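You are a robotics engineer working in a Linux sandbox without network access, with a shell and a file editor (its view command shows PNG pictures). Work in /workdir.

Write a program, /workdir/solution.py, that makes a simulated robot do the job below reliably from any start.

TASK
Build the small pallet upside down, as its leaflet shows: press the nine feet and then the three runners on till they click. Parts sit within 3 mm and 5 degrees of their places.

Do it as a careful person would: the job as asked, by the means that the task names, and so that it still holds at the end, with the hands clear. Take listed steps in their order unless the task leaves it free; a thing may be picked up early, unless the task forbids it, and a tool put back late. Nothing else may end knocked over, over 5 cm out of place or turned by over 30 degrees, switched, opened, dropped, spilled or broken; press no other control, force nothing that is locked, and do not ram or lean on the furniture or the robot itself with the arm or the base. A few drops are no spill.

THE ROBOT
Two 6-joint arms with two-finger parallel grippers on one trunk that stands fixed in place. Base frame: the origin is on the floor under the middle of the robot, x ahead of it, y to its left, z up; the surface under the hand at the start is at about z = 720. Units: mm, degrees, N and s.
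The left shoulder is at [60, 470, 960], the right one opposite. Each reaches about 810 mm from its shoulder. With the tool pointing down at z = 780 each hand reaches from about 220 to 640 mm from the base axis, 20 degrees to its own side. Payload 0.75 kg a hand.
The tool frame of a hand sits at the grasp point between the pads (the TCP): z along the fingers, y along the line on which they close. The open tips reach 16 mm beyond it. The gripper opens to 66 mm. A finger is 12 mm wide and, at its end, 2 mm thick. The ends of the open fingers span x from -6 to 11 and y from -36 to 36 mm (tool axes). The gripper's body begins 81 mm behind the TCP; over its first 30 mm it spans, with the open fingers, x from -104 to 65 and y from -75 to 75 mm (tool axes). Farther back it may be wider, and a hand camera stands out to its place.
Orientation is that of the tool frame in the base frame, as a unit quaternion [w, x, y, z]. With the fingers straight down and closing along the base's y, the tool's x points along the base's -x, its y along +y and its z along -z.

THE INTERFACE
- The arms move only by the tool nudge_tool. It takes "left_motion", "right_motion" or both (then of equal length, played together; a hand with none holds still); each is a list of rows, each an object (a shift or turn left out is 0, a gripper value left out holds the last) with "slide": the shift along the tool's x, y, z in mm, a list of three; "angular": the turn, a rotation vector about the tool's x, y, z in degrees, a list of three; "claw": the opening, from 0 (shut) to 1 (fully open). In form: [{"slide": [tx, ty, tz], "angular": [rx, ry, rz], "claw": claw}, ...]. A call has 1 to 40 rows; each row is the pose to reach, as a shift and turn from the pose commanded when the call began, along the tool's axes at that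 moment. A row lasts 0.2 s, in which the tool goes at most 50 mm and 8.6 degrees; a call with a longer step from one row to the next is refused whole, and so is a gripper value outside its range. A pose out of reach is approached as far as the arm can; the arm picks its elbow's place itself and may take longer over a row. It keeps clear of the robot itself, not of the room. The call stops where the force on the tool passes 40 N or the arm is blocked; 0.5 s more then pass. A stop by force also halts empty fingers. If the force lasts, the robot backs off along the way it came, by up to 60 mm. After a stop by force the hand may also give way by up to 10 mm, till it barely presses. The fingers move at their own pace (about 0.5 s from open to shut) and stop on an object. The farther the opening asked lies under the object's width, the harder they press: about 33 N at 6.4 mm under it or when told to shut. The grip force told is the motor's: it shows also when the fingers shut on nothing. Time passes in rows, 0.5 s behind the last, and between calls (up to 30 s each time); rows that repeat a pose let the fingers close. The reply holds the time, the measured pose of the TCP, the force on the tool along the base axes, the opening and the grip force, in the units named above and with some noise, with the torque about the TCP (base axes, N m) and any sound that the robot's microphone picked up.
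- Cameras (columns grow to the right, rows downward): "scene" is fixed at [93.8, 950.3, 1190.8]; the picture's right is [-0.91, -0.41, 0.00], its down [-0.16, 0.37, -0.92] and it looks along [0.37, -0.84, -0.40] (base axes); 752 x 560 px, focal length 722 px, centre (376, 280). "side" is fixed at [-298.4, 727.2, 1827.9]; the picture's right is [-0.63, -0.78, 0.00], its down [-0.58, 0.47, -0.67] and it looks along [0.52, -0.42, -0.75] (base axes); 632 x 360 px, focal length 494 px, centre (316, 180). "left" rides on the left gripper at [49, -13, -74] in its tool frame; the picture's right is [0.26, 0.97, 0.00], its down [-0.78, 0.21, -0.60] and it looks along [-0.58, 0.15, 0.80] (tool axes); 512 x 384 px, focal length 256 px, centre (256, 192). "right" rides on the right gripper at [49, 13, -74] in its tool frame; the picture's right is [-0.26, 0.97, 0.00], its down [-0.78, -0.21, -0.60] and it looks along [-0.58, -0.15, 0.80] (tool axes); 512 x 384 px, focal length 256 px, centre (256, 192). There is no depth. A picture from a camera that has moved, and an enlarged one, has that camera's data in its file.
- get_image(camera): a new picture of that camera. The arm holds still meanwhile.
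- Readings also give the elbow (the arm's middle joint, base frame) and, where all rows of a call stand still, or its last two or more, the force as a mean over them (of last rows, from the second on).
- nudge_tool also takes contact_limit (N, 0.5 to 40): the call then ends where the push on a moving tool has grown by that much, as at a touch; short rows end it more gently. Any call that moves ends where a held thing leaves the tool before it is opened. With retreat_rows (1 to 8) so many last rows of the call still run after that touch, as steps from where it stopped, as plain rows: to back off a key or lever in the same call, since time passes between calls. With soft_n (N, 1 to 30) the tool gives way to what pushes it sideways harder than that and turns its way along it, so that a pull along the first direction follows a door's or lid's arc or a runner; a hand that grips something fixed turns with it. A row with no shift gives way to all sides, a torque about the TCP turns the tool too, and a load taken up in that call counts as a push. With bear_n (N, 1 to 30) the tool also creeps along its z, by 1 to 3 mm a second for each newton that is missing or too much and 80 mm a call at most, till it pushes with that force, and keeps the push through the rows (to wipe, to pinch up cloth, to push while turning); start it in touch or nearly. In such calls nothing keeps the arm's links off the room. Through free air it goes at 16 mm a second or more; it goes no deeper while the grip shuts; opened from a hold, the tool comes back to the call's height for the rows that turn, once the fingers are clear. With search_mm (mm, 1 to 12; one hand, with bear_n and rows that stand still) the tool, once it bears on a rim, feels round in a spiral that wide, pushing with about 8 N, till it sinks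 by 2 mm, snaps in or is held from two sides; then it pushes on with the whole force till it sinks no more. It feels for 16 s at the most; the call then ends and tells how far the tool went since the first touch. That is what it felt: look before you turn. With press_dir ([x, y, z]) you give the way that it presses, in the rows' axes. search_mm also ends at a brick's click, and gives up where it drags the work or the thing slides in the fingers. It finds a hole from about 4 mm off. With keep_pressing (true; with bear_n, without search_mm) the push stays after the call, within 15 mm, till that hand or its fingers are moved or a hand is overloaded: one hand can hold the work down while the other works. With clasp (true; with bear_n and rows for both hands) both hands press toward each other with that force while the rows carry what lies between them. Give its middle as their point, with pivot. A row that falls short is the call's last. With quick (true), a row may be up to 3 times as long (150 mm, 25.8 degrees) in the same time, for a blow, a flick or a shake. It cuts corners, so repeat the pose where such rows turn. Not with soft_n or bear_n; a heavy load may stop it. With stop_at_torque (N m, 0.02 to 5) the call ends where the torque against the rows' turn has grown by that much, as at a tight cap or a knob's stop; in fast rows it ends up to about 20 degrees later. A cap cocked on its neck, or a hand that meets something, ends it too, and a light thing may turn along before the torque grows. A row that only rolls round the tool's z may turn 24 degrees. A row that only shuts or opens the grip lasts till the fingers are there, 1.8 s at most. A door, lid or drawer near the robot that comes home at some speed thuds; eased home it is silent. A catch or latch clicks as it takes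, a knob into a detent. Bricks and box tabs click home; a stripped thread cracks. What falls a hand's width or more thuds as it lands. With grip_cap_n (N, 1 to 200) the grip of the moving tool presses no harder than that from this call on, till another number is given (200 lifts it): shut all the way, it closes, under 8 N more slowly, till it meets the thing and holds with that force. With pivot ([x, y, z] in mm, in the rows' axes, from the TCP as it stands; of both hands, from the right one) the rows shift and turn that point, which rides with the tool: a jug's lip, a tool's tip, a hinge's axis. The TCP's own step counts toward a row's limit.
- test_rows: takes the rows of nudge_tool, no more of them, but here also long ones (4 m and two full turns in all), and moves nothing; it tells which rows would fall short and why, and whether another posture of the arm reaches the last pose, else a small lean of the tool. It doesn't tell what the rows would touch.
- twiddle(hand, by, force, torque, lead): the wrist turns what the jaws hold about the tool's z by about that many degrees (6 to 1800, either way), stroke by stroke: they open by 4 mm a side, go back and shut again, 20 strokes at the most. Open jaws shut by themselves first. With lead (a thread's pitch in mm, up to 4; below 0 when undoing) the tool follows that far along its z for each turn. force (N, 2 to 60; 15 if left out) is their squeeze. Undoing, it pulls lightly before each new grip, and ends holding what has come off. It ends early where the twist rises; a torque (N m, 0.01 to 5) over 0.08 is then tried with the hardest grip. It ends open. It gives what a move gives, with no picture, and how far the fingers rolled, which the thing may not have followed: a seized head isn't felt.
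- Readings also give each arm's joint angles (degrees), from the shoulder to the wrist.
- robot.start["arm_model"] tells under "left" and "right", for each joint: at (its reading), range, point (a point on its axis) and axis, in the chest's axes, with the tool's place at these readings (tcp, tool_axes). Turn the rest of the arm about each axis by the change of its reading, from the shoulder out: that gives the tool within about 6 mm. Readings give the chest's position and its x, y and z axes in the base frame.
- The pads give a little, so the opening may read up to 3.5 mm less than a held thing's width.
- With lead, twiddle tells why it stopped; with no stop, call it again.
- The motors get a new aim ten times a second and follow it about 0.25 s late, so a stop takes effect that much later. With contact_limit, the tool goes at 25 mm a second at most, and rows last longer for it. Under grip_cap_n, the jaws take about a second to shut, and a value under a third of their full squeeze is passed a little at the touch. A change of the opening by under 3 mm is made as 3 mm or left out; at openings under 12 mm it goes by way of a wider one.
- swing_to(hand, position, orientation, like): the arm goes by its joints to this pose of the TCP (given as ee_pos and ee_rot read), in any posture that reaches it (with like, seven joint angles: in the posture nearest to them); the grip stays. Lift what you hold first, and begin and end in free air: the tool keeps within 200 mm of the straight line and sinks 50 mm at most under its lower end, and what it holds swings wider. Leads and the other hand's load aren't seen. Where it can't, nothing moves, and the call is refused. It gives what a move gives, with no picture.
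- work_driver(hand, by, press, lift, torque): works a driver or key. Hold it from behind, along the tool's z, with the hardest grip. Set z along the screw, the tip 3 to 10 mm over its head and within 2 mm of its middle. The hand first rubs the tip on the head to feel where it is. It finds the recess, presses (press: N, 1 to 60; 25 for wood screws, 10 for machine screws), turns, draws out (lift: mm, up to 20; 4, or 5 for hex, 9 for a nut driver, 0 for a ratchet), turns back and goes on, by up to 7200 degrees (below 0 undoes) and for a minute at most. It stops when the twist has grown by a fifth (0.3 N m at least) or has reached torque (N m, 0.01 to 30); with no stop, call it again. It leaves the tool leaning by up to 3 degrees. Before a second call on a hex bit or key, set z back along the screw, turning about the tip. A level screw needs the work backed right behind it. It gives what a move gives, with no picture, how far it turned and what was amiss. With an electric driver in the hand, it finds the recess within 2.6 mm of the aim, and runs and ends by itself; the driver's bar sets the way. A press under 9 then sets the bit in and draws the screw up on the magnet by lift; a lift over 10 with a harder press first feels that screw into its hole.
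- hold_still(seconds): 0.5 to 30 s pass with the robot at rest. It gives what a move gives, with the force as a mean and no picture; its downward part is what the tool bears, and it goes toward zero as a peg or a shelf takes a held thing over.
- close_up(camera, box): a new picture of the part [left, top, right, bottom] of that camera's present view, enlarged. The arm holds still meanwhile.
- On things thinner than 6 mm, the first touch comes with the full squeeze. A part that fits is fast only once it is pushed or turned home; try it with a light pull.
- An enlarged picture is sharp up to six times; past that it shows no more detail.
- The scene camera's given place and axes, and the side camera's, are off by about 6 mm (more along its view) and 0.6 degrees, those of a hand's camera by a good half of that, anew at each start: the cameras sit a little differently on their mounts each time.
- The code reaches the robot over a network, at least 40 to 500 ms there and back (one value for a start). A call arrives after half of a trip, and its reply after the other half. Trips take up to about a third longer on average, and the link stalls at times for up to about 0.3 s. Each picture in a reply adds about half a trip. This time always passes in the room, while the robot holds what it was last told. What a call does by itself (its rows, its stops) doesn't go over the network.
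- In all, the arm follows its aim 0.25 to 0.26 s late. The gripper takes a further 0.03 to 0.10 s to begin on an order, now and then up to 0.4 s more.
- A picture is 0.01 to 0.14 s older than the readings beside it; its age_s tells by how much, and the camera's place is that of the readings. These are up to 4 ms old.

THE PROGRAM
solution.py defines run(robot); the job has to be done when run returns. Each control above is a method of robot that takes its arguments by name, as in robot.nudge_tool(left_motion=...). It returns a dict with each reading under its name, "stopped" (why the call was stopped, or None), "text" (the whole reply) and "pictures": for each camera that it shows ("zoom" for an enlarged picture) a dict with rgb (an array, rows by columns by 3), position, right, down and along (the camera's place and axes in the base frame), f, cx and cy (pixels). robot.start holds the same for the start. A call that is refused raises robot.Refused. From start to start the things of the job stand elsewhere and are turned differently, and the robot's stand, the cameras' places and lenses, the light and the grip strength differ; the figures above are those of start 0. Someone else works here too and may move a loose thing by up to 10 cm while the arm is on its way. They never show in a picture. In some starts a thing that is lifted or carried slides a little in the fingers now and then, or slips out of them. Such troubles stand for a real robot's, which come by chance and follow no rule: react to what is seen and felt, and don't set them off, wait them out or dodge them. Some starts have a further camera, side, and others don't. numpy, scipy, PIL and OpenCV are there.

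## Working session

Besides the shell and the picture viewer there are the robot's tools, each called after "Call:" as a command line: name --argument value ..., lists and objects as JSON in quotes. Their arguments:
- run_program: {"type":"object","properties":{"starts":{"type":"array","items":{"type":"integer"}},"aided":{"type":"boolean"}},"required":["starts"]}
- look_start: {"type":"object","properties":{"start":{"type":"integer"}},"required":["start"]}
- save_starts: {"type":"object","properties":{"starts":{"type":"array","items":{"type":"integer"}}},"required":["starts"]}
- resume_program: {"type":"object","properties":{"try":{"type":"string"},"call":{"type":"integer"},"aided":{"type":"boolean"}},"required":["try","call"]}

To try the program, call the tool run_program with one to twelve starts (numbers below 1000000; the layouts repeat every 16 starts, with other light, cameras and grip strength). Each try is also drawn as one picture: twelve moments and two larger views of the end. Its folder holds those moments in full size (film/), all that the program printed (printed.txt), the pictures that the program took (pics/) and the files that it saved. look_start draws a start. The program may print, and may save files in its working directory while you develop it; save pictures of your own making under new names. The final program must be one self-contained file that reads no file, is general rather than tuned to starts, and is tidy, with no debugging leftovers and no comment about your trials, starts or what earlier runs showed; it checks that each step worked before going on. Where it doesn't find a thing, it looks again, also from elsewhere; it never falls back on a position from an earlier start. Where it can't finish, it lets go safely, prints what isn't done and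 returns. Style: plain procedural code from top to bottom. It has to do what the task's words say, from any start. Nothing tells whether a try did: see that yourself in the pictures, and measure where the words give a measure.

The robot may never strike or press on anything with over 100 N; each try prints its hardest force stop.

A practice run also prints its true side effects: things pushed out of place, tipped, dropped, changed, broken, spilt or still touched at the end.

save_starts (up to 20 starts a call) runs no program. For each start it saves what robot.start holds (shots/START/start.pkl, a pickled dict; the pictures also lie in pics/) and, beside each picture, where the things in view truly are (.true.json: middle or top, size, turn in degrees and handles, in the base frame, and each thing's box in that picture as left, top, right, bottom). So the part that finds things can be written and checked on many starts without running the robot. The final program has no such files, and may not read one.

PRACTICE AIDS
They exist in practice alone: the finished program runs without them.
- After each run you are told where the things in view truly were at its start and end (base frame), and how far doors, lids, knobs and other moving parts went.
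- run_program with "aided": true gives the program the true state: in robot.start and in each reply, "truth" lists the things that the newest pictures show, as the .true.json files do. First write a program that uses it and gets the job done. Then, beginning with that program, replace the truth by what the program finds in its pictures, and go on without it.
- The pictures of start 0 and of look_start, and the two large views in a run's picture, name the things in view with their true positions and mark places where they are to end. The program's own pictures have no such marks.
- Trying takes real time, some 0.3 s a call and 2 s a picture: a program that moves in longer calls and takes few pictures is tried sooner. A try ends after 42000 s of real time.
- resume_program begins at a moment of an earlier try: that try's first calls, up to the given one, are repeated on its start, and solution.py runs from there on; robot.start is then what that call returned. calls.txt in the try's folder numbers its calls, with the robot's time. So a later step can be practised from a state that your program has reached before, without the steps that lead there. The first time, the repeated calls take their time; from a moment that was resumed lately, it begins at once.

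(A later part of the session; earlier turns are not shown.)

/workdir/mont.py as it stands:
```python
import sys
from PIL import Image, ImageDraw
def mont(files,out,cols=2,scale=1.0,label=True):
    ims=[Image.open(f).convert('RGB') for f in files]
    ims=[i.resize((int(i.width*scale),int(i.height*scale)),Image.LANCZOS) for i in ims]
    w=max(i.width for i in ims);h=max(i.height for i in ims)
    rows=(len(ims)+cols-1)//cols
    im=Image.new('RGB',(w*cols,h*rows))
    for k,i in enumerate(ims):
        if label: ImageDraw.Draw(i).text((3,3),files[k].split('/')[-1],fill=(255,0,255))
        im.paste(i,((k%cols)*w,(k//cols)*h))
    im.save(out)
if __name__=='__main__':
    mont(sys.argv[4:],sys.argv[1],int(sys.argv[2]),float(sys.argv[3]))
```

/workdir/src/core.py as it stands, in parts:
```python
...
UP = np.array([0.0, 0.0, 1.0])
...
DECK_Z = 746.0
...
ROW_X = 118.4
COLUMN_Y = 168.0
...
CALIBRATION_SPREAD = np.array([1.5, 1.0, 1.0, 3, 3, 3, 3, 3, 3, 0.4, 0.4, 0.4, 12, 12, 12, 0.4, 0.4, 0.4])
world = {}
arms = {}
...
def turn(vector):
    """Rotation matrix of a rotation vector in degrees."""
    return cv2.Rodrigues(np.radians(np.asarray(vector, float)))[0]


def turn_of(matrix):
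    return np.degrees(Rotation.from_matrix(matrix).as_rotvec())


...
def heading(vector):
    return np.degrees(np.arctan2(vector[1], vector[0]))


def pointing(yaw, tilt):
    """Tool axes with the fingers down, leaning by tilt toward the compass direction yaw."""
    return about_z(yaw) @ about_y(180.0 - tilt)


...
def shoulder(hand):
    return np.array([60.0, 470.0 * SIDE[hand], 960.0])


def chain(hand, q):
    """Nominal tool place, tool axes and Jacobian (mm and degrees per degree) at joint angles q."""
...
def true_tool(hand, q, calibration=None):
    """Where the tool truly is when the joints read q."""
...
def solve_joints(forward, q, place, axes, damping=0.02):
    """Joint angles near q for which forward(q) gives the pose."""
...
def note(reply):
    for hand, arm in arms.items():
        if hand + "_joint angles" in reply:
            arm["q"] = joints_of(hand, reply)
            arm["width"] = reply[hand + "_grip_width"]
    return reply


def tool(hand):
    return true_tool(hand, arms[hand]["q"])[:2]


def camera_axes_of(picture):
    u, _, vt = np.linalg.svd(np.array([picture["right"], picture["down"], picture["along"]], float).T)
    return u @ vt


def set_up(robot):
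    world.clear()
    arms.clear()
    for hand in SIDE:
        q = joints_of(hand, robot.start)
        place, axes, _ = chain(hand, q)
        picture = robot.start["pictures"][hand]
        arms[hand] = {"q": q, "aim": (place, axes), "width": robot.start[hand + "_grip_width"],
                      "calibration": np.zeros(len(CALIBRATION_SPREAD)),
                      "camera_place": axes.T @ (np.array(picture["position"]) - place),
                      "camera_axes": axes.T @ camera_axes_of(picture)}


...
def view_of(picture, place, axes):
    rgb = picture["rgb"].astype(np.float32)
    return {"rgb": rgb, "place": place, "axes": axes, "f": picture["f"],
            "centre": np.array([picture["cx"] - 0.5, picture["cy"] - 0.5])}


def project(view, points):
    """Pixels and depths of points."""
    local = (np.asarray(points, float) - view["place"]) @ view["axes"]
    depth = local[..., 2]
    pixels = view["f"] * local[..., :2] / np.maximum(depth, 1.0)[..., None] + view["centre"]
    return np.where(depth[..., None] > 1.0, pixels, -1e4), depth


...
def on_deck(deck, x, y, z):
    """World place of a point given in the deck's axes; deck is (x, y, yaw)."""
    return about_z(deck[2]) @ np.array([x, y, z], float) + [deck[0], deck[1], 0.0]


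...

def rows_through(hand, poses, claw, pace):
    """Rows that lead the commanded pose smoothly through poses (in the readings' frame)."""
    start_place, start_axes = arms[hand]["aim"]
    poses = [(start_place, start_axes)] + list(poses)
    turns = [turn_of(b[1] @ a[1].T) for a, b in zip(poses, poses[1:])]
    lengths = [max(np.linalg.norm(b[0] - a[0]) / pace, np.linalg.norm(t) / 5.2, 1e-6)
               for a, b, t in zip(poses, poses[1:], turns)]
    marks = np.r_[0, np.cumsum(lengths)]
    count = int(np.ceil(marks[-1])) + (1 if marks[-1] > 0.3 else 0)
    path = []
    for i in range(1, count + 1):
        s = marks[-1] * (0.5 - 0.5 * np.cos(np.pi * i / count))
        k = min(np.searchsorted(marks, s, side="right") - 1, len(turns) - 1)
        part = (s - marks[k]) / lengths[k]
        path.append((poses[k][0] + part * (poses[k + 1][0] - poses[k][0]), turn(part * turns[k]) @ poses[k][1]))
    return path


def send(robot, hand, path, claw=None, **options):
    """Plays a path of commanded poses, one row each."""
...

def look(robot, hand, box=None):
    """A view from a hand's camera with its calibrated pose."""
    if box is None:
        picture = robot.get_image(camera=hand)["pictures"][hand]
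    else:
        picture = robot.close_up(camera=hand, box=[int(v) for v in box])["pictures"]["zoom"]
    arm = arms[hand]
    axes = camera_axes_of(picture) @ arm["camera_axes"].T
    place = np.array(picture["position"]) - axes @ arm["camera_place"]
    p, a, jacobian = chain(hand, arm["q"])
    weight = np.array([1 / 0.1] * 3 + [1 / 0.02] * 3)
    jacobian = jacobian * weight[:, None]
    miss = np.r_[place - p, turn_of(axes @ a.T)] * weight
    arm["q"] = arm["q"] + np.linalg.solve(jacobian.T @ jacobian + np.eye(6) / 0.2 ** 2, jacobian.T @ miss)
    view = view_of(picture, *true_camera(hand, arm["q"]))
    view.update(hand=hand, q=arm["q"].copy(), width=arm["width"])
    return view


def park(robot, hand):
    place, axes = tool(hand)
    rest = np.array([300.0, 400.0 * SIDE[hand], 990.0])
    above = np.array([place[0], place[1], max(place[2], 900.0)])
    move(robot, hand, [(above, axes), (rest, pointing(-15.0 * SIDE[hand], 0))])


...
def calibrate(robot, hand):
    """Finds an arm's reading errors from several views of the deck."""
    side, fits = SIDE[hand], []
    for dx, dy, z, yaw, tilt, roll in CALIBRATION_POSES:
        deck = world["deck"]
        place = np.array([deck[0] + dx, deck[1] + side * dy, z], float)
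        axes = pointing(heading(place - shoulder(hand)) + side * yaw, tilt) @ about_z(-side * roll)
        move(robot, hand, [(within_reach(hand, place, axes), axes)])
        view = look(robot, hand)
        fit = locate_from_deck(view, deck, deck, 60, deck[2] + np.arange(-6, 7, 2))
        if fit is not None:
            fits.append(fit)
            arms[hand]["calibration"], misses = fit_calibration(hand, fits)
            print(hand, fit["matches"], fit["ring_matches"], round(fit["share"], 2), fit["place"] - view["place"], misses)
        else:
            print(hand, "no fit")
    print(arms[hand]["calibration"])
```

```bash
cd /workdir; python3 - <<'EOF'
s=open('src/core.py').read()
a=s.index('def rows_through'); b=s.index('def look(')
new='''def send(robot, hand, poses, claw=None, **options):
    """Plays commanded poses (in the readings' frame) as rows, splitting steps that are too long."""
    arm, path = arms[hand], []
    place, axes = arm["aim"]
    for p, a in poses:
        swing = turn_of(a @ axes.T)
        pieces = int(max(np.linalg.norm(p - place) / 48, np.linalg.norm(swing) / 8.3)) + 1
        path += [(place + (p - place) * i / pieces, turn(swing * i / pieces) @ axes) for i in range(1, pieces + 1)]
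        place, axes = p, a
    for first in range(0, len(path), 40):
        place, axes = arm["aim"]
        rows = [{"slide": (axes.T @ (p - place)).tolist(), "angular": turn_of(axes.T @ a).tolist()}
                for p, a in path[first:first + 40]]
        if claw is not None:
            for row in rows:
                row["claw"] = float(claw)
        reply = note(robot.nudge_tool(**{hand + "_motion": rows}, **options))
        arm["aim"] = path[first:first + 40][-1]
        if reply["stopped"]:
            arm["aim"] = chain(hand, arm["q"])[:2]
            break
    return reply


def friction_band(hand, q):
    """How far each joint's command has to lead it, in degrees."""
    radius = np.linalg.norm((chain(hand, q)[0] - shoulder(hand))[:2])
    return np.array([0.18, 0.45 + 0.0012 * radius, 0.35, 0.25, 0.3, 0.25])


def follow(robot, hand, waypoints, claw=None, pace=30.0, learn=True, **options):
    """Leads the joints through waypoints, with the commands ahead of them by the joints' friction."""
    arm = arms[hand]
    waypoints = np.array([arm["q"]] + list(waypoints))
    poses = [chain(hand, q)[:2] for q in waypoints]
    lengths = [max(np.linalg.norm(b[0] - a[0]) / pace, np.linalg.norm(turn_of(b[1] @ a[1].T)) / 5.0, 1e-6)
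               for a, b in zip(poses, poses[1:])]
    marks = np.r_[0, np.cumsum(lengths)]
    count = int(np.ceil(marks[-1])) + 1
    stations = marks[-1] * (0.5 - 0.5 * np.cos(np.pi * np.arange(1, count + 1) / count))
    last, aims = waypoints[0], []
    for s in stations:
        q = np.array([np.interp(s, marks, joint) for joint in waypoints.T])
        arm["lead"] = np.clip(arm["lead"] + (q - last) / 0.2, -1, 1)
        aims.append(chain(hand, q + arm["bias"] + arm["lead"] * friction_band(hand, q))[:2])
        last = q
    reply = send(robot, hand, aims, claw, **options)
    if learn and not reply["stopped"]:
        arm["bias"] = np.clip(arm["bias"] + 0.6 * np.clip(last - arm["q"], -1.5, 1.5), -4, 4)
    return reply


def joint_path(hand, targets):
    """Joint waypoints that take the true tool along straight lines through the target poses."""
    q = arms[hand]["q"]
    place, axes = tool(hand)
    waypoints = []
    for goal_place, goal_axes in targets:
        swing = turn_of(goal_axes @ axes.T)
        pieces = int(max(np.linalg.norm(goal_place - place) / 40, np.linalg.norm(swing) / 15)) + 1
        for i in range(1, pieces + 1):
            q = solve_joints(lambda angles: true_tool(hand, angles), q,
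                             place + (goal_place - place) * i / pieces, turn(swing * i / pieces) @ axes)
            waypoints.append(q)
        place, axes = goal_place, goal_axes
    return waypoints


def move(robot, hand, targets, claw=None, pace=30.0, learn=True, **options):
    return follow(robot, hand, joint_path(hand, targets), claw, pace, learn, **options)


'''
s=s[:a]+new+s[b:]
s=s.replace('''"calibration": np.zeros(len(CALIBRATION_SPREAD)),''','''"calibration": np.zeros(len(CALIBRATION_SPREAD)),
                      "lead": np.zeros(6), "bias": np.array([0.0, -0.6, 0.1, 0.0, -0.3, 0.0]),''')
s=s.replace('''            print(hand, fit["matches"], fit["ring_matches"], round(fit["share"], 2), fit["place"] - view["place"], misses)
''','').replace('''    print(arms[hand]["calibration"])''','''    print(hand, arms[hand]["calibration"], misses)''')
open('src/core.py','w').write(s)
EOF
cat > src/dbg.py <<'EOF'

import pickle
np.set_printoptions(precision=2,suppress=True,linewidth=170)
SAVED={}
def err(hand,p,R):
    a,b=tool(hand); return np.r_[a-p,turn_of(b@R.T)]
def save(name,view,**kw):
    v={k:x for k,x in view.items() if k in('place','axes','f','centre','hand','q','width')};v['rgb']=view['rgb'].astype('u1');v.update(kw)
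    if 'hand' in v: v['tool']=true_tool(v['hand'],v['q'])[:2]
    pickle.dump(v,open(name+'.pkl','wb'))
    cv2.imwrite(name+'.png',v['rgb'][...,::-1])
def extra(r):
    return [l for l in r['text'].split('\n') if not l.startswith(('left_','right_','chest','time','left joints','right joints'))]
def scene_zoom(robot,name,p,half):
    s=robot.start['pictures']['scene'];v=view_of(s,np.array(s['position']),camera_axes_of(s));uv,d=project(v,p);h=half*s['f']/d
    box=[int(np.clip(x,0,m)) for x,m in zip([uv[0]-h*1.34,uv[1]-h,uv[0]+h*1.34,uv[1]+h],[752,560,752,560])]
    z=robot.close_up(camera='scene',box=box)['pictures']['zoom'];save(name,view_of(z,np.array(z['position']),camera_axes_of(z)))
def things(r,name): return [t for t in r['truth'] if t['name']==name]
EOF
cat > src/exp2.py <<'EOF'
def run(robot):
    set_up(robot)
    dk=things(robot.start,'pallet deck')[0]
    world['deck']=np.array(dk['centre'][:2]+[dk['yaw']+90])
    park(robot,'right')
    calibrate(robot,'left')
    h='left'
    feet=sorted([np.array(t['centre']) for t in things(robot.start,'pallet foot') if t['tilt']==0],key=lambda c:c[0]+.1*c[1])
    for n,(tgt,tilt) in enumerate((((ROW_X,COLUMN_Y),15),((ROW_X,0),30),((0,COLUMN_Y),0))):
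        f=feet[n]
        R=pointing(heading(f-shoulder(h)),tilt);g=np.array([f[0],f[1],788-18.])
        move(robot,h,[(np.r_[tool(h)[0][:2],900],tool(h)[1]),(g+[0,0,120],R),(g+[0,0,55],R)],claw=1);print('above',err(h,g+[0,0,55],R))
        save(f'f{n}_above',look(robot,h))
        move(robot,h,[(g+[0,0,40],R)]);print('above',err(h,g+[0,0,40],R))
        move(robot,h,[(g,R)],pace=15);print('at',err(h,g,R))
        save(f'f{n}_at',look(robot,h))
        r=send(robot,h,[arms[h]['aim']]*2,claw=0);print('shut',err(h,g,R),r[h+'_grip_width'],r[h+'_finger_force'])
        save(f'f{n}_shut',look(robot,h))
        tp,tR=tool(h);foot_in=tR.T@(np.array([f[0],f[1],724.])-tp);foot_in[1]=0;ax_in=tR.T@UP
        s=on_deck(world['deck'],*tgt,DECK_Z);R2=pointing(heading(s-shoulder(h)),tilt);t=s-R2@foot_in
        move(robot,h,[(g+[0,0,100],R),(t+[0,0,90],R2),(t+[0,0,25],R2)]);print('over',err(h,t+[0,0,25],R2))
        for z in (18,12,8):
            move(robot,h,[(t+[0,0,z],R2)]);print('over',err(h,t+[0,0,z],R2))
        v=look(robot,h);save(f'f{n}_over',v)
        scene_zoom(robot,f'f{n}_scene',s+[0,0,60],110)
        r=note(robot.hold_still(seconds=.5));print([x for x in things(r,'pallet foot') if x['centre'][2]>760],s,r[h+'_wrist_force'])
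        if n==0:
          for z in np.arange(4,-50,-4.):
            ap,aR=arms[h]['aim'];r=send(robot,h,[(ap-[0,0,4],aR)]);print(z,err(h,t,R2),r[h+'_wrist_force'],r['stopped'],extra(r))
            if r['stopped'] or 'click' in r['text']: break
        elif n==1:
            for b in (5,15,30):
                r=note(robot.nudge_tool(left_motion=[{}]*8,bear_n=b,press_dir=(R2.T@-UP).tolist()));print('bear',b,err(h,t,R2),r[h+'_wrist_force'],r['stopped'],extra(r))
                if 'click' in r['text']: break
        else:
            r=note(robot.nudge_tool(left_motion=[{}]*3,bear_n=25,search_mm=5,press_dir=(R2.T@-UP).tolist()));print('search',err(h,t,R2),r[h+'_wrist_force'],r['stopped'],extra(r))
        print([x for x in things(r,'pallet foot') if x['centre'][2]>760],things(r,'pallet deck'))
        save(f'f{n}_in',look(robot,h))
        r=note(robot.nudge_tool(left_motion=[{'claw':1}]*2));print('open',err(h,t,R2),r[h+'_wrist_force'],extra(r))
        r=note(robot.nudge_tool(left_motion=[{'slide':(R2.T@UP*z).tolist()} for z in (25,50,75,100)]));print('up',err(h,t,R2),r[h+'_wrist_force'],extra(r))
        p,a,_=chain(h,arms[h]['q']);qq=Rotation.from_matrix(a).as_quat()
        r=note(robot.swing_to(hand=h,position=p.tolist(),orientation=[qq[3],*qq[:3]],like=r[h+'_joint angles']));print('swing',chain(h,arms[h]['q'])[0]-p,r['time'],extra(r))
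        arms[h]['aim']=(p,a)
        save(f'f{n}_done',look(robot,h))
        print([x for x in things(r,'pallet foot') if x['centre'][2]>760],arms[h]['bias'])
EOF
cat src/core.py src/dbg.py src/exp2.py > solution.py
```

```text
(no output)
```

Call:
run_program --starts '[8]' --aided true

```text
start 8: the program ran to its end; ended at 133 s after 94 calls; force stops 0; side effects: none; picture: runs/007_start8/film.png
truly, at the start (base frame, mm): pallet deck middle [445.0, 80.0, 733.0], turned -90.0 degrees; pallet foot middle [378.0, 512.0, 756.0], turned -96.0 degrees; pallet foot middle [369.0, 436.0, 756.0], turned -96.0 degrees; pallet foot middle [361.0, 361.0, 756.0], turned -96.0 degrees; pallet foot middle [465.0, 502.0, 756.0], turned -96.0 degrees; pallet foot middle [457.0, 427.0, 756.0], turned -96.0 degrees; pallet foot middle [448.0, 351.0, 756.0], turned -96.0 degrees; pallet foot middle [552.0, 492.0, 756.0], turned -96.0 degrees; pallet foot middle [544.0, 417.0, 756.0], turned -96.0 degrees; pallet foot middle [535.0, 341.0, 756.0], turned -96.0 degrees; pallet runner middle [443.0, -187.0, 737.0], turned -88.0 degrees; pallet runner middle [446.0, -265.0, 737.0], turned -88.0 degrees; pallet runner middle [449.0, -343.0, 737.0], turned -88.0 degrees; foot tray middle [457.0, 427.0, 725.0], turned -96.0 degrees; runner tray middle [446.0, -265.0, 724.0], turned -88.0 degrees
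truly, at the end (base frame, mm): pallet deck middle [452.0, 78.0, 733.0], turned -90.0 degrees; pallet foot middle [453.0, 246.0, 766.0], turned -133.0 degrees; pallet foot middle [570.0, 77.0, 766.0], turned -130.0 degrees; pallet foot middle [571.0, 245.0, 766.0], turned -100.0 degrees; pallet foot middle [465.0, 502.0, 756.0], turned -96.0 degrees; pallet foot middle [457.0, 427.0, 756.0], turned -96.0 degrees; pallet foot middle [448.0, 351.0, 756.0], turned -96.0 degrees; pallet foot middle [552.0, 492.0, 756.0], turned -96.0 degrees; pallet foot middle [544.0, 417.0, 756.0], turned -96.0 degrees; pallet foot middle [535.0, 341.0, 756.0], turned -96.0 degrees; pallet runner middle [443.0, -187.0, 737.0], turned -88.0 degrees; pallet runner middle [446.0, -265.0, 737.0], turned -88.0 degrees; pallet runner middle [449.0, -343.0, 737.0], turned -88.0 degrees; foot tray middle [457.0, 427.0, 725.0], turned -96.0 degrees; pallet leaflet middle [743.0, 94.0, 853.0], turned -82.0 degrees; left full carton flap middle [534.0, -605.0, 1122.0], turned to 243.0 degrees (shut 0.0, open 190.0)
truly, parts that move: left full carton flap turns from 0 (shut) to 190 (open) degrees: 243 at the start, 243 to 243 on the way, 243 at the end
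00.0, 'tilt': 0, 'foot_top_z': [734.0, 798.0]}] [-0.15 -1.46 -0.71  0.22  0.29 -0.27]
above [ 3.24  1.61  5.7   0.07 -0.75 -0.33]
above [ 1.61  1.44  4.18  0.04 -0.57  0.1 ]
at [-0.52 -0.83 -0.64  0.09  0.13  0.12]
shut [-0.19 -1.04 -1.01  0.01  0.01 -0.01] 44.6 32.9
over [ 0.05 -0.29 -5.48  0.4   0.49 -0.39]
over [-1.06 -1.02 -1.68 -0.11  0.24 -0.15]
over [-0.06  0.42 -0.02 -0.21  0.    0.22]
over [-0.75  0.91 -0.18  0.29  0.11  0.29]
[{'name': 'pallet foot', 'centre': [444.0, 249.0, 786.0], 'size': [49.0, 49.0, 64.0], 'yaw': -134.0, 'tilt': 0, 'foot_top_z': [754.0, 818.0]}, {'name': 'pallet foot', 'centre': [570.0, 78.0, 766.0], 'size': [49.0, 49.0, 64.0], 'yaw': -130.0, 'tilt': 0, 'foot_top_z': [734.0, 798.0]}, {'name': 'pallet foot', 'centre': [572.0, 246.0, 766.0], 'size': [49.0, 49.0, 64.0], 'yaw': -100.0, 'tilt': 0, 'foot_top_z': [734.0, 798.0]}] [445. 248. 746.] [-2.9, 2.5, 3.1]
search [  8.6   -2.57 -12.96  -0.12  -1.23   0.16] [2.7, -2.0, 6.1] stopped in row 3 (left hand): it sank and bears again, or is held from two sides; the commanded pose is now the measured one ['the left tool went since the first touch: [8.4, -2.7, -12.7]', 'heard: snap', 'stopped in row 3 (left hand): it sank and bears again, or is held from two sides; the commanded pose is now the measured one']
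[{'name': 'pallet foot', 'centre': [453.0, 246.0, 766.0], 'size': [49.0, 49.0, 64.0], 'yaw': -133.0, 'tilt': 0, 'foot_top_z': [734.0, 798.0]}, {'name': 'pallet foot', 'centre': [570.0, 77.0, 766.0], 'size': [49.0, 49.0, 64.0], 'yaw': -130.0, 'tilt': 0, 'foot_top_z': [734.0, 798.0]}, {'name': 'pallet foot', 'centre': [571.0, 245.0, 766.0], 'size': [49.0, 49.0, 64.0], 'yaw': -100.0, 'tilt': 0, 'foot_top_z': [734.0, 798.0]}] [{'name': 'pallet deck', 'centre': [452.0, 78.0, 733.0], 'size': [400.0, 300.0, 26.0], 'yaw': -90.0, 'tilt': 0, 'foot_top_z': [720.0, 746.0]}]
open [  9.03  -2.77 -12.99  -0.16  -1.39   0.12] [3.4, -1.0, 0.6] []
up [ 2.61  1.89 71.33  0.83  0.22  0.33] [0.4, -1.4, -5.2] []
swing [-0.08  0.41 -1.18] 132.4 []
[{'name': 'pallet foot', 'centre': [453.0, 246.0, 766.0], 'size': [49.0, 49.0, 64.0], 'yaw': -133.0, 'tilt': 0, 'foot_top_z': [734.0, 798.0]}, {'name': 'pallet foot', 'centre': [570.0, 77.0, 766.0], 'size': [49.0, 49.0, 64.0], 'yaw': -130.0, 'tilt': 0, 'foot_top_z': [734.0, 798.0]}, {'name': 'pallet foot', 'centre': [571.0, 245.0, 766.0], 'size': [49.0, 49.0, 64.0], 'yaw': -100.0, 'tilt': 0, 'foot_top_z': [734.0, 798.0]}] [-0.02 -1.31 -0.28  0.19 -0.11 -0.07]
```

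```bash
cd /workdir; cat $(ls -d runs/*_start8 | tail -1)/printed.txt | cut -c1-420 | head -60
```

```text
left [ 0.31 -0.17  0.03 -1.09 -0.01 -0.87  2.35  1.38  1.08 -0.16 -0.25 -0.01 -1.23 -1.21 -0.59  0.22  0.12 -0.19] [0.39 0.22 0.5  0.76 0.39 0.99 0.61 0.6  0.69]
above [ 2.81 -0.1   2.53 -0.43 -0.35 -0.27]
above [-0.36 -1.08  2.74  0.   -0.27 -0.23]
at [-0.93 -0.78  1.36 -0.02 -0.08  0.15]
shut [-1.02 -0.84  0.57 -0.03 -0.11  0.14] 44.3 33.0
over [-2.67 -0.46 -8.59  0.53  0.64 -0.36]
over [-1.94 -0.56 -3.44 -0.29  0.3   0.04]
over [-0.39  1.8  -4.06  0.36  0.24  0.17]
over [ 0.42 -0.42 -0.48 -0.19  0.02 -0.16]
[{'name': 'pallet foot', 'centre': [563.0, 248.0, 785.0], 'size': [49.0, 49.0, 64.0], 'yaw': -101.0, 'tilt': 0, 'foot_top_z': [753.0, 817.0]}] [563.4 248.  746. ] [-4.3, 2.0, 2.8]
4.0 [ 0.54 -0.67  3.76 -0.22  0.06 -0.22] [-4.0, 1.8, 2.9] None []
0.0 [ 0.94 -0.79 -0.43 -0.23  0.01 -0.22] [-4.0, 1.9, 2.7] None []
-4.0 [ 0.96 -1.08 -3.85 -0.23  0.02 -0.24] [-4.6, 2.4, 3.8] None []
-8.0 [ 1.39 -1.1  -4.23 -0.29 -0.09 -0.21] [-7.4, 4.0, 7.8] None []
-12.0 [  1.56  -1.08 -10.22  -0.25  -0.06  -0.28] [-7.9, 3.7, 5.4] None []
-16.0 [  2.11  -1.3  -10.45  -0.3   -0.15  -0.32] [-9.7, 4.6, 9.5] None []
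-20.0 [  3.51  -1.77 -10.54  -0.51  -0.58  -0.3 ] [-9.6, 3.3, 11.9] None []
-24.0 [  4.78  -2.47 -10.45  -0.69  -0.85  -0.24] [-14.2, 4.9, 17.4] None []
-28.0 [  6.96  -3.49 -10.83  -0.94  -1.32  -0.19] [-8.4, 3.9, 18.6] None []
-32.0 [  8.11  -4.02 -11.73  -1.05  -1.62  -0.23] [-11.8, 5.5, 20.8] None ['heard: snap']
-36.0 [  9.52  -4.48 -11.84  -1.23  -1.94  -0.25] [-15.0, 6.0, 23.7] None []
-40.0 [ 10.42  -5.17 -12.25  -1.35  -2.24  -0.33] [-13.7, 6.9, 24.7] None []
-44.0 [ 11.83  -5.71 -12.35  -1.5   -2.59  -0.33] [-17.0, 7.7, 27.4] None []
-48.0 [ 13.34  -6.23 -12.94  -1.68  -3.02  -0.31] [-16.6, 6.7, 29.2] None []
[{'name': 'pallet foot', 'centre': [576.0, 241.0, 766.0], 'size': [49.0, 49.0, 64.0], 'yaw': -102.0, 'tilt': 0, 'foot_top_z': [734.0, 798.0]}] [{'name': 'pallet deck', 'centre': [453.0, 77.0, 733.0], 'size': [400.0, 300.0, 26.0], 'yaw': -92.0, 'tilt': 0, 'foot_top_z': [720.0, 746.0]}]
open [  4.28  -0.79 -45.7   -0.31  -0.28  -0.38] [-0.8, 0.0, 3.1] []
up [-3.97  2.67 24.13  0.71  2.05 -0.26] [-0.7, 0.4, -5.3] []
swing [-0.81  0.46 -2.54] 67.6 []
[{'name': 'pallet foot', 'centre': [575.0, 242.0, 766.0], 'size': [49.0, 49.0, 64.0], 'yaw': -101.0, 'tilt': 0, 'foot_top_z': [734.0, 798.0]}] [-0.05 -0.62 -0.26  0.09 -0.01  0.12]
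above [ 0.84 -1.81  0.12 -0.01  0.01  0.21]
above [-1.04  1.48  0.2  -0.03  0.19  0.57]
at [-1.73  0.7  -2.1  -0.24  0.65  0.35]
shut [-0.3   0.07 -2.13 -0.31  0.22  0.15] 45.4 33.2
over [-2.33  1.82 -9.49  0.84  0.43  0.28]
over [-0.06 -0.12 -2.58  0.12 -0.21  0.27]
over [ 0.1   0.15 -1.75  0.08 -0.33  0.21]
over [ 0.26  2.16 -3.14  0.14  0.22  0.17]
[{'name': 'pallet foot', 'centre': [564.0, 82.0, 783.0], 'size': [49.0, 49.0, 64.0], 'yaw': -128.0, 'tilt': 0, 'foot_top_z': [751.0, 815.0]}, {'name': 'pallet foot', 'centre': [575.0, 242.0, 766.0], 'size': [49.0, 49.0, 64.0], 'yaw': -101.0, 'tilt': 0, 'foot_top_z': [734.0, 798.0]}] [563.4  80.  746. ] [-9.9, 6.7, 1.8]
bear 5 [ 2.96  0.48 -0.13 -0.36 -0.47  0.12] [-9.8, 7.9, 8.1] None []
bear 15 [ 8.66 -5.95 -4.34 -1.56 -1.92 -0.12] [-7.2, 3.6, 16.1] None []
bear 30 [ 14.99 -11.31 -15.06  -2.9   -3.36   0.03] [-17.1, 12.8, 29.5] None ['heard: snap']
[{'name': 'pallet foot', 'centre': [578.0, 68.0, 766.0], 'size': [49.0, 49.0, 64.0], 'yaw': -131.0, 'tilt': 0, 'foot_top_z': [734.0, 798.0]}, {'name': 'pallet foot', 'centre': [584.0, 236.0, 766.0], 'size': [49.0, 49.0, 64.0], 'yaw': -102.0, 'tilt': 0, 'foot_top_z': [734.0, 798.0]}] [{'name': 'pallet deck', 'centre': [460.0, 72.0, 733.0], 'size': [400.0, 300.0, 26.0], 'yaw': -92.0, 'tilt': 0, 'foot_top_z': [720.0, 74
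open [  8.75  -7.9  -40.08  -1.42  -2.04  -0.75] [-4.1, 1.9, 15.1] []
up [-1.23  6.24  8.92  1.19  1.97 -0.01] [5.0, -4.5, -5.8] []
swing [-0.87  1.06 -3.77] 95.5 []
[{'name': 'pallet foot', 'centre': [570.0, 78.0, 766.0], 'size': [49.0, 49.0, 64.0], 'yaw': -130.0, 'tilt': 0, 'foot_top_z': [734.0, 798.0]}, {'name': 'pallet foot', 'centre': [572.0, 246.0, 766.0], 'size': [49.0, 49.0, 64.0], 'yaw': -100.0, 'tilt': 0, 'foot_top_z': [734.0, 798.0]}] [-0.15 -1.46 -0.71  0.22  0.29 -0.27]
above [ 3.24  1.61  5.7   0.07 -0.75 -0.33]
above [ 1.61  1.44  4.18  0.04 -0.57  0.1 ]
at [-0.52 -0.83 -0.64  0.09  0.13  0.12]
shut [-0.19 -1.04 -1.01  0.01  0.01 -0.01] 44.6 32.9
over [ 0.05 -0.29 -5.48  0.4   0.49 -0.39]
over [-1.06 -1.02 -1.68 -0.11  0.24 -0.15]
over [-0.06  0.42 -0.02 -0.21  0.    0.22]
over [-0.75  0.91 -0.18  0.29  0.11  0.29]
[{'name': 'pallet foot', 'centre': [444.0, 249.0, 786.0], 'size': [49.0, 49.0, 64.0], 'yaw': -134.0, 'tilt': 0, 'foot_top_z': [754.0, 818.0]}, {'name': 'pallet foot', 'centre': [570.0, 78.0, 766.0], 'size': [49.0, 49.0, 64.0], 'yaw': -130.0, 'tilt': 0, 'foot_top_z': [734.0, 798.0]}, {'name': 'pallet foot', 'centre': [572.0, 246.0, 766.0], 'size': [49.0, 49.0, 64.0], 'yaw': -100.0, 'tilt': 0, 'foot_top_z': [734.0, 798
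search [  8.6   -2.57 -12.96  -0.12  -1.23   0.16] [2.7, -2.0, 6.1] stopped in row 3 (left hand): it sank and bears again, or is held from two sides; the commanded pose is now the measured one ['the left tool went since the first touch: [8.4, -2.7, -12.7]', 'heard: snap', 'stopped in row 3 (left hand): it sank and bears again, or is held from two sides; the commanded pose is now the measured one']
[{'name': 'pallet foot', 'centre': [453.0, 246.0, 766.0], 'size': [49.0, 49.0, 64.0], 'yaw': -133.0, 'tilt': 0, 'foot_top_z': [734.0, 798.0]}, {'name': 'pallet foot', 'centre': [570.0, 77.0, 766.0], 'size': [49.0, 49.0, 64.0], 'yaw': -130.0, 'tilt': 0, 'foot_top_z': [734.0, 798.0]}, {'name': 'pallet foot', 'centre': [571.0, 245.0, 766.0], 'size': [49.0, 49.0, 64.0], 'yaw': -100.0, 'tilt': 0, 'foot_top_z': [734.0, 798
open [  9.03  -2.77 -12.99  -0.16  -1.39   0.12] [3.4, -1.0, 0.6] []
up [ 2.61  1.89 71.33  0.83  0.22  0.33] [0.4, -1.4, -5.2] []
swing [-0.08  0.41 -1.18] 132.4 []
```

```bash
cd /workdir; R=runs/007_start8; python3 mont.py v/a.png 3 1 $R/f{0,1,2}_above.png $R/f{0,1,2}_shut.png $R/f{0,1,2}_over.png;  python3 mont.py v/b.png 2 1 $R/f{0,1,2}_scene.png $R/f1_done.png
```

```text
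(no output)
```

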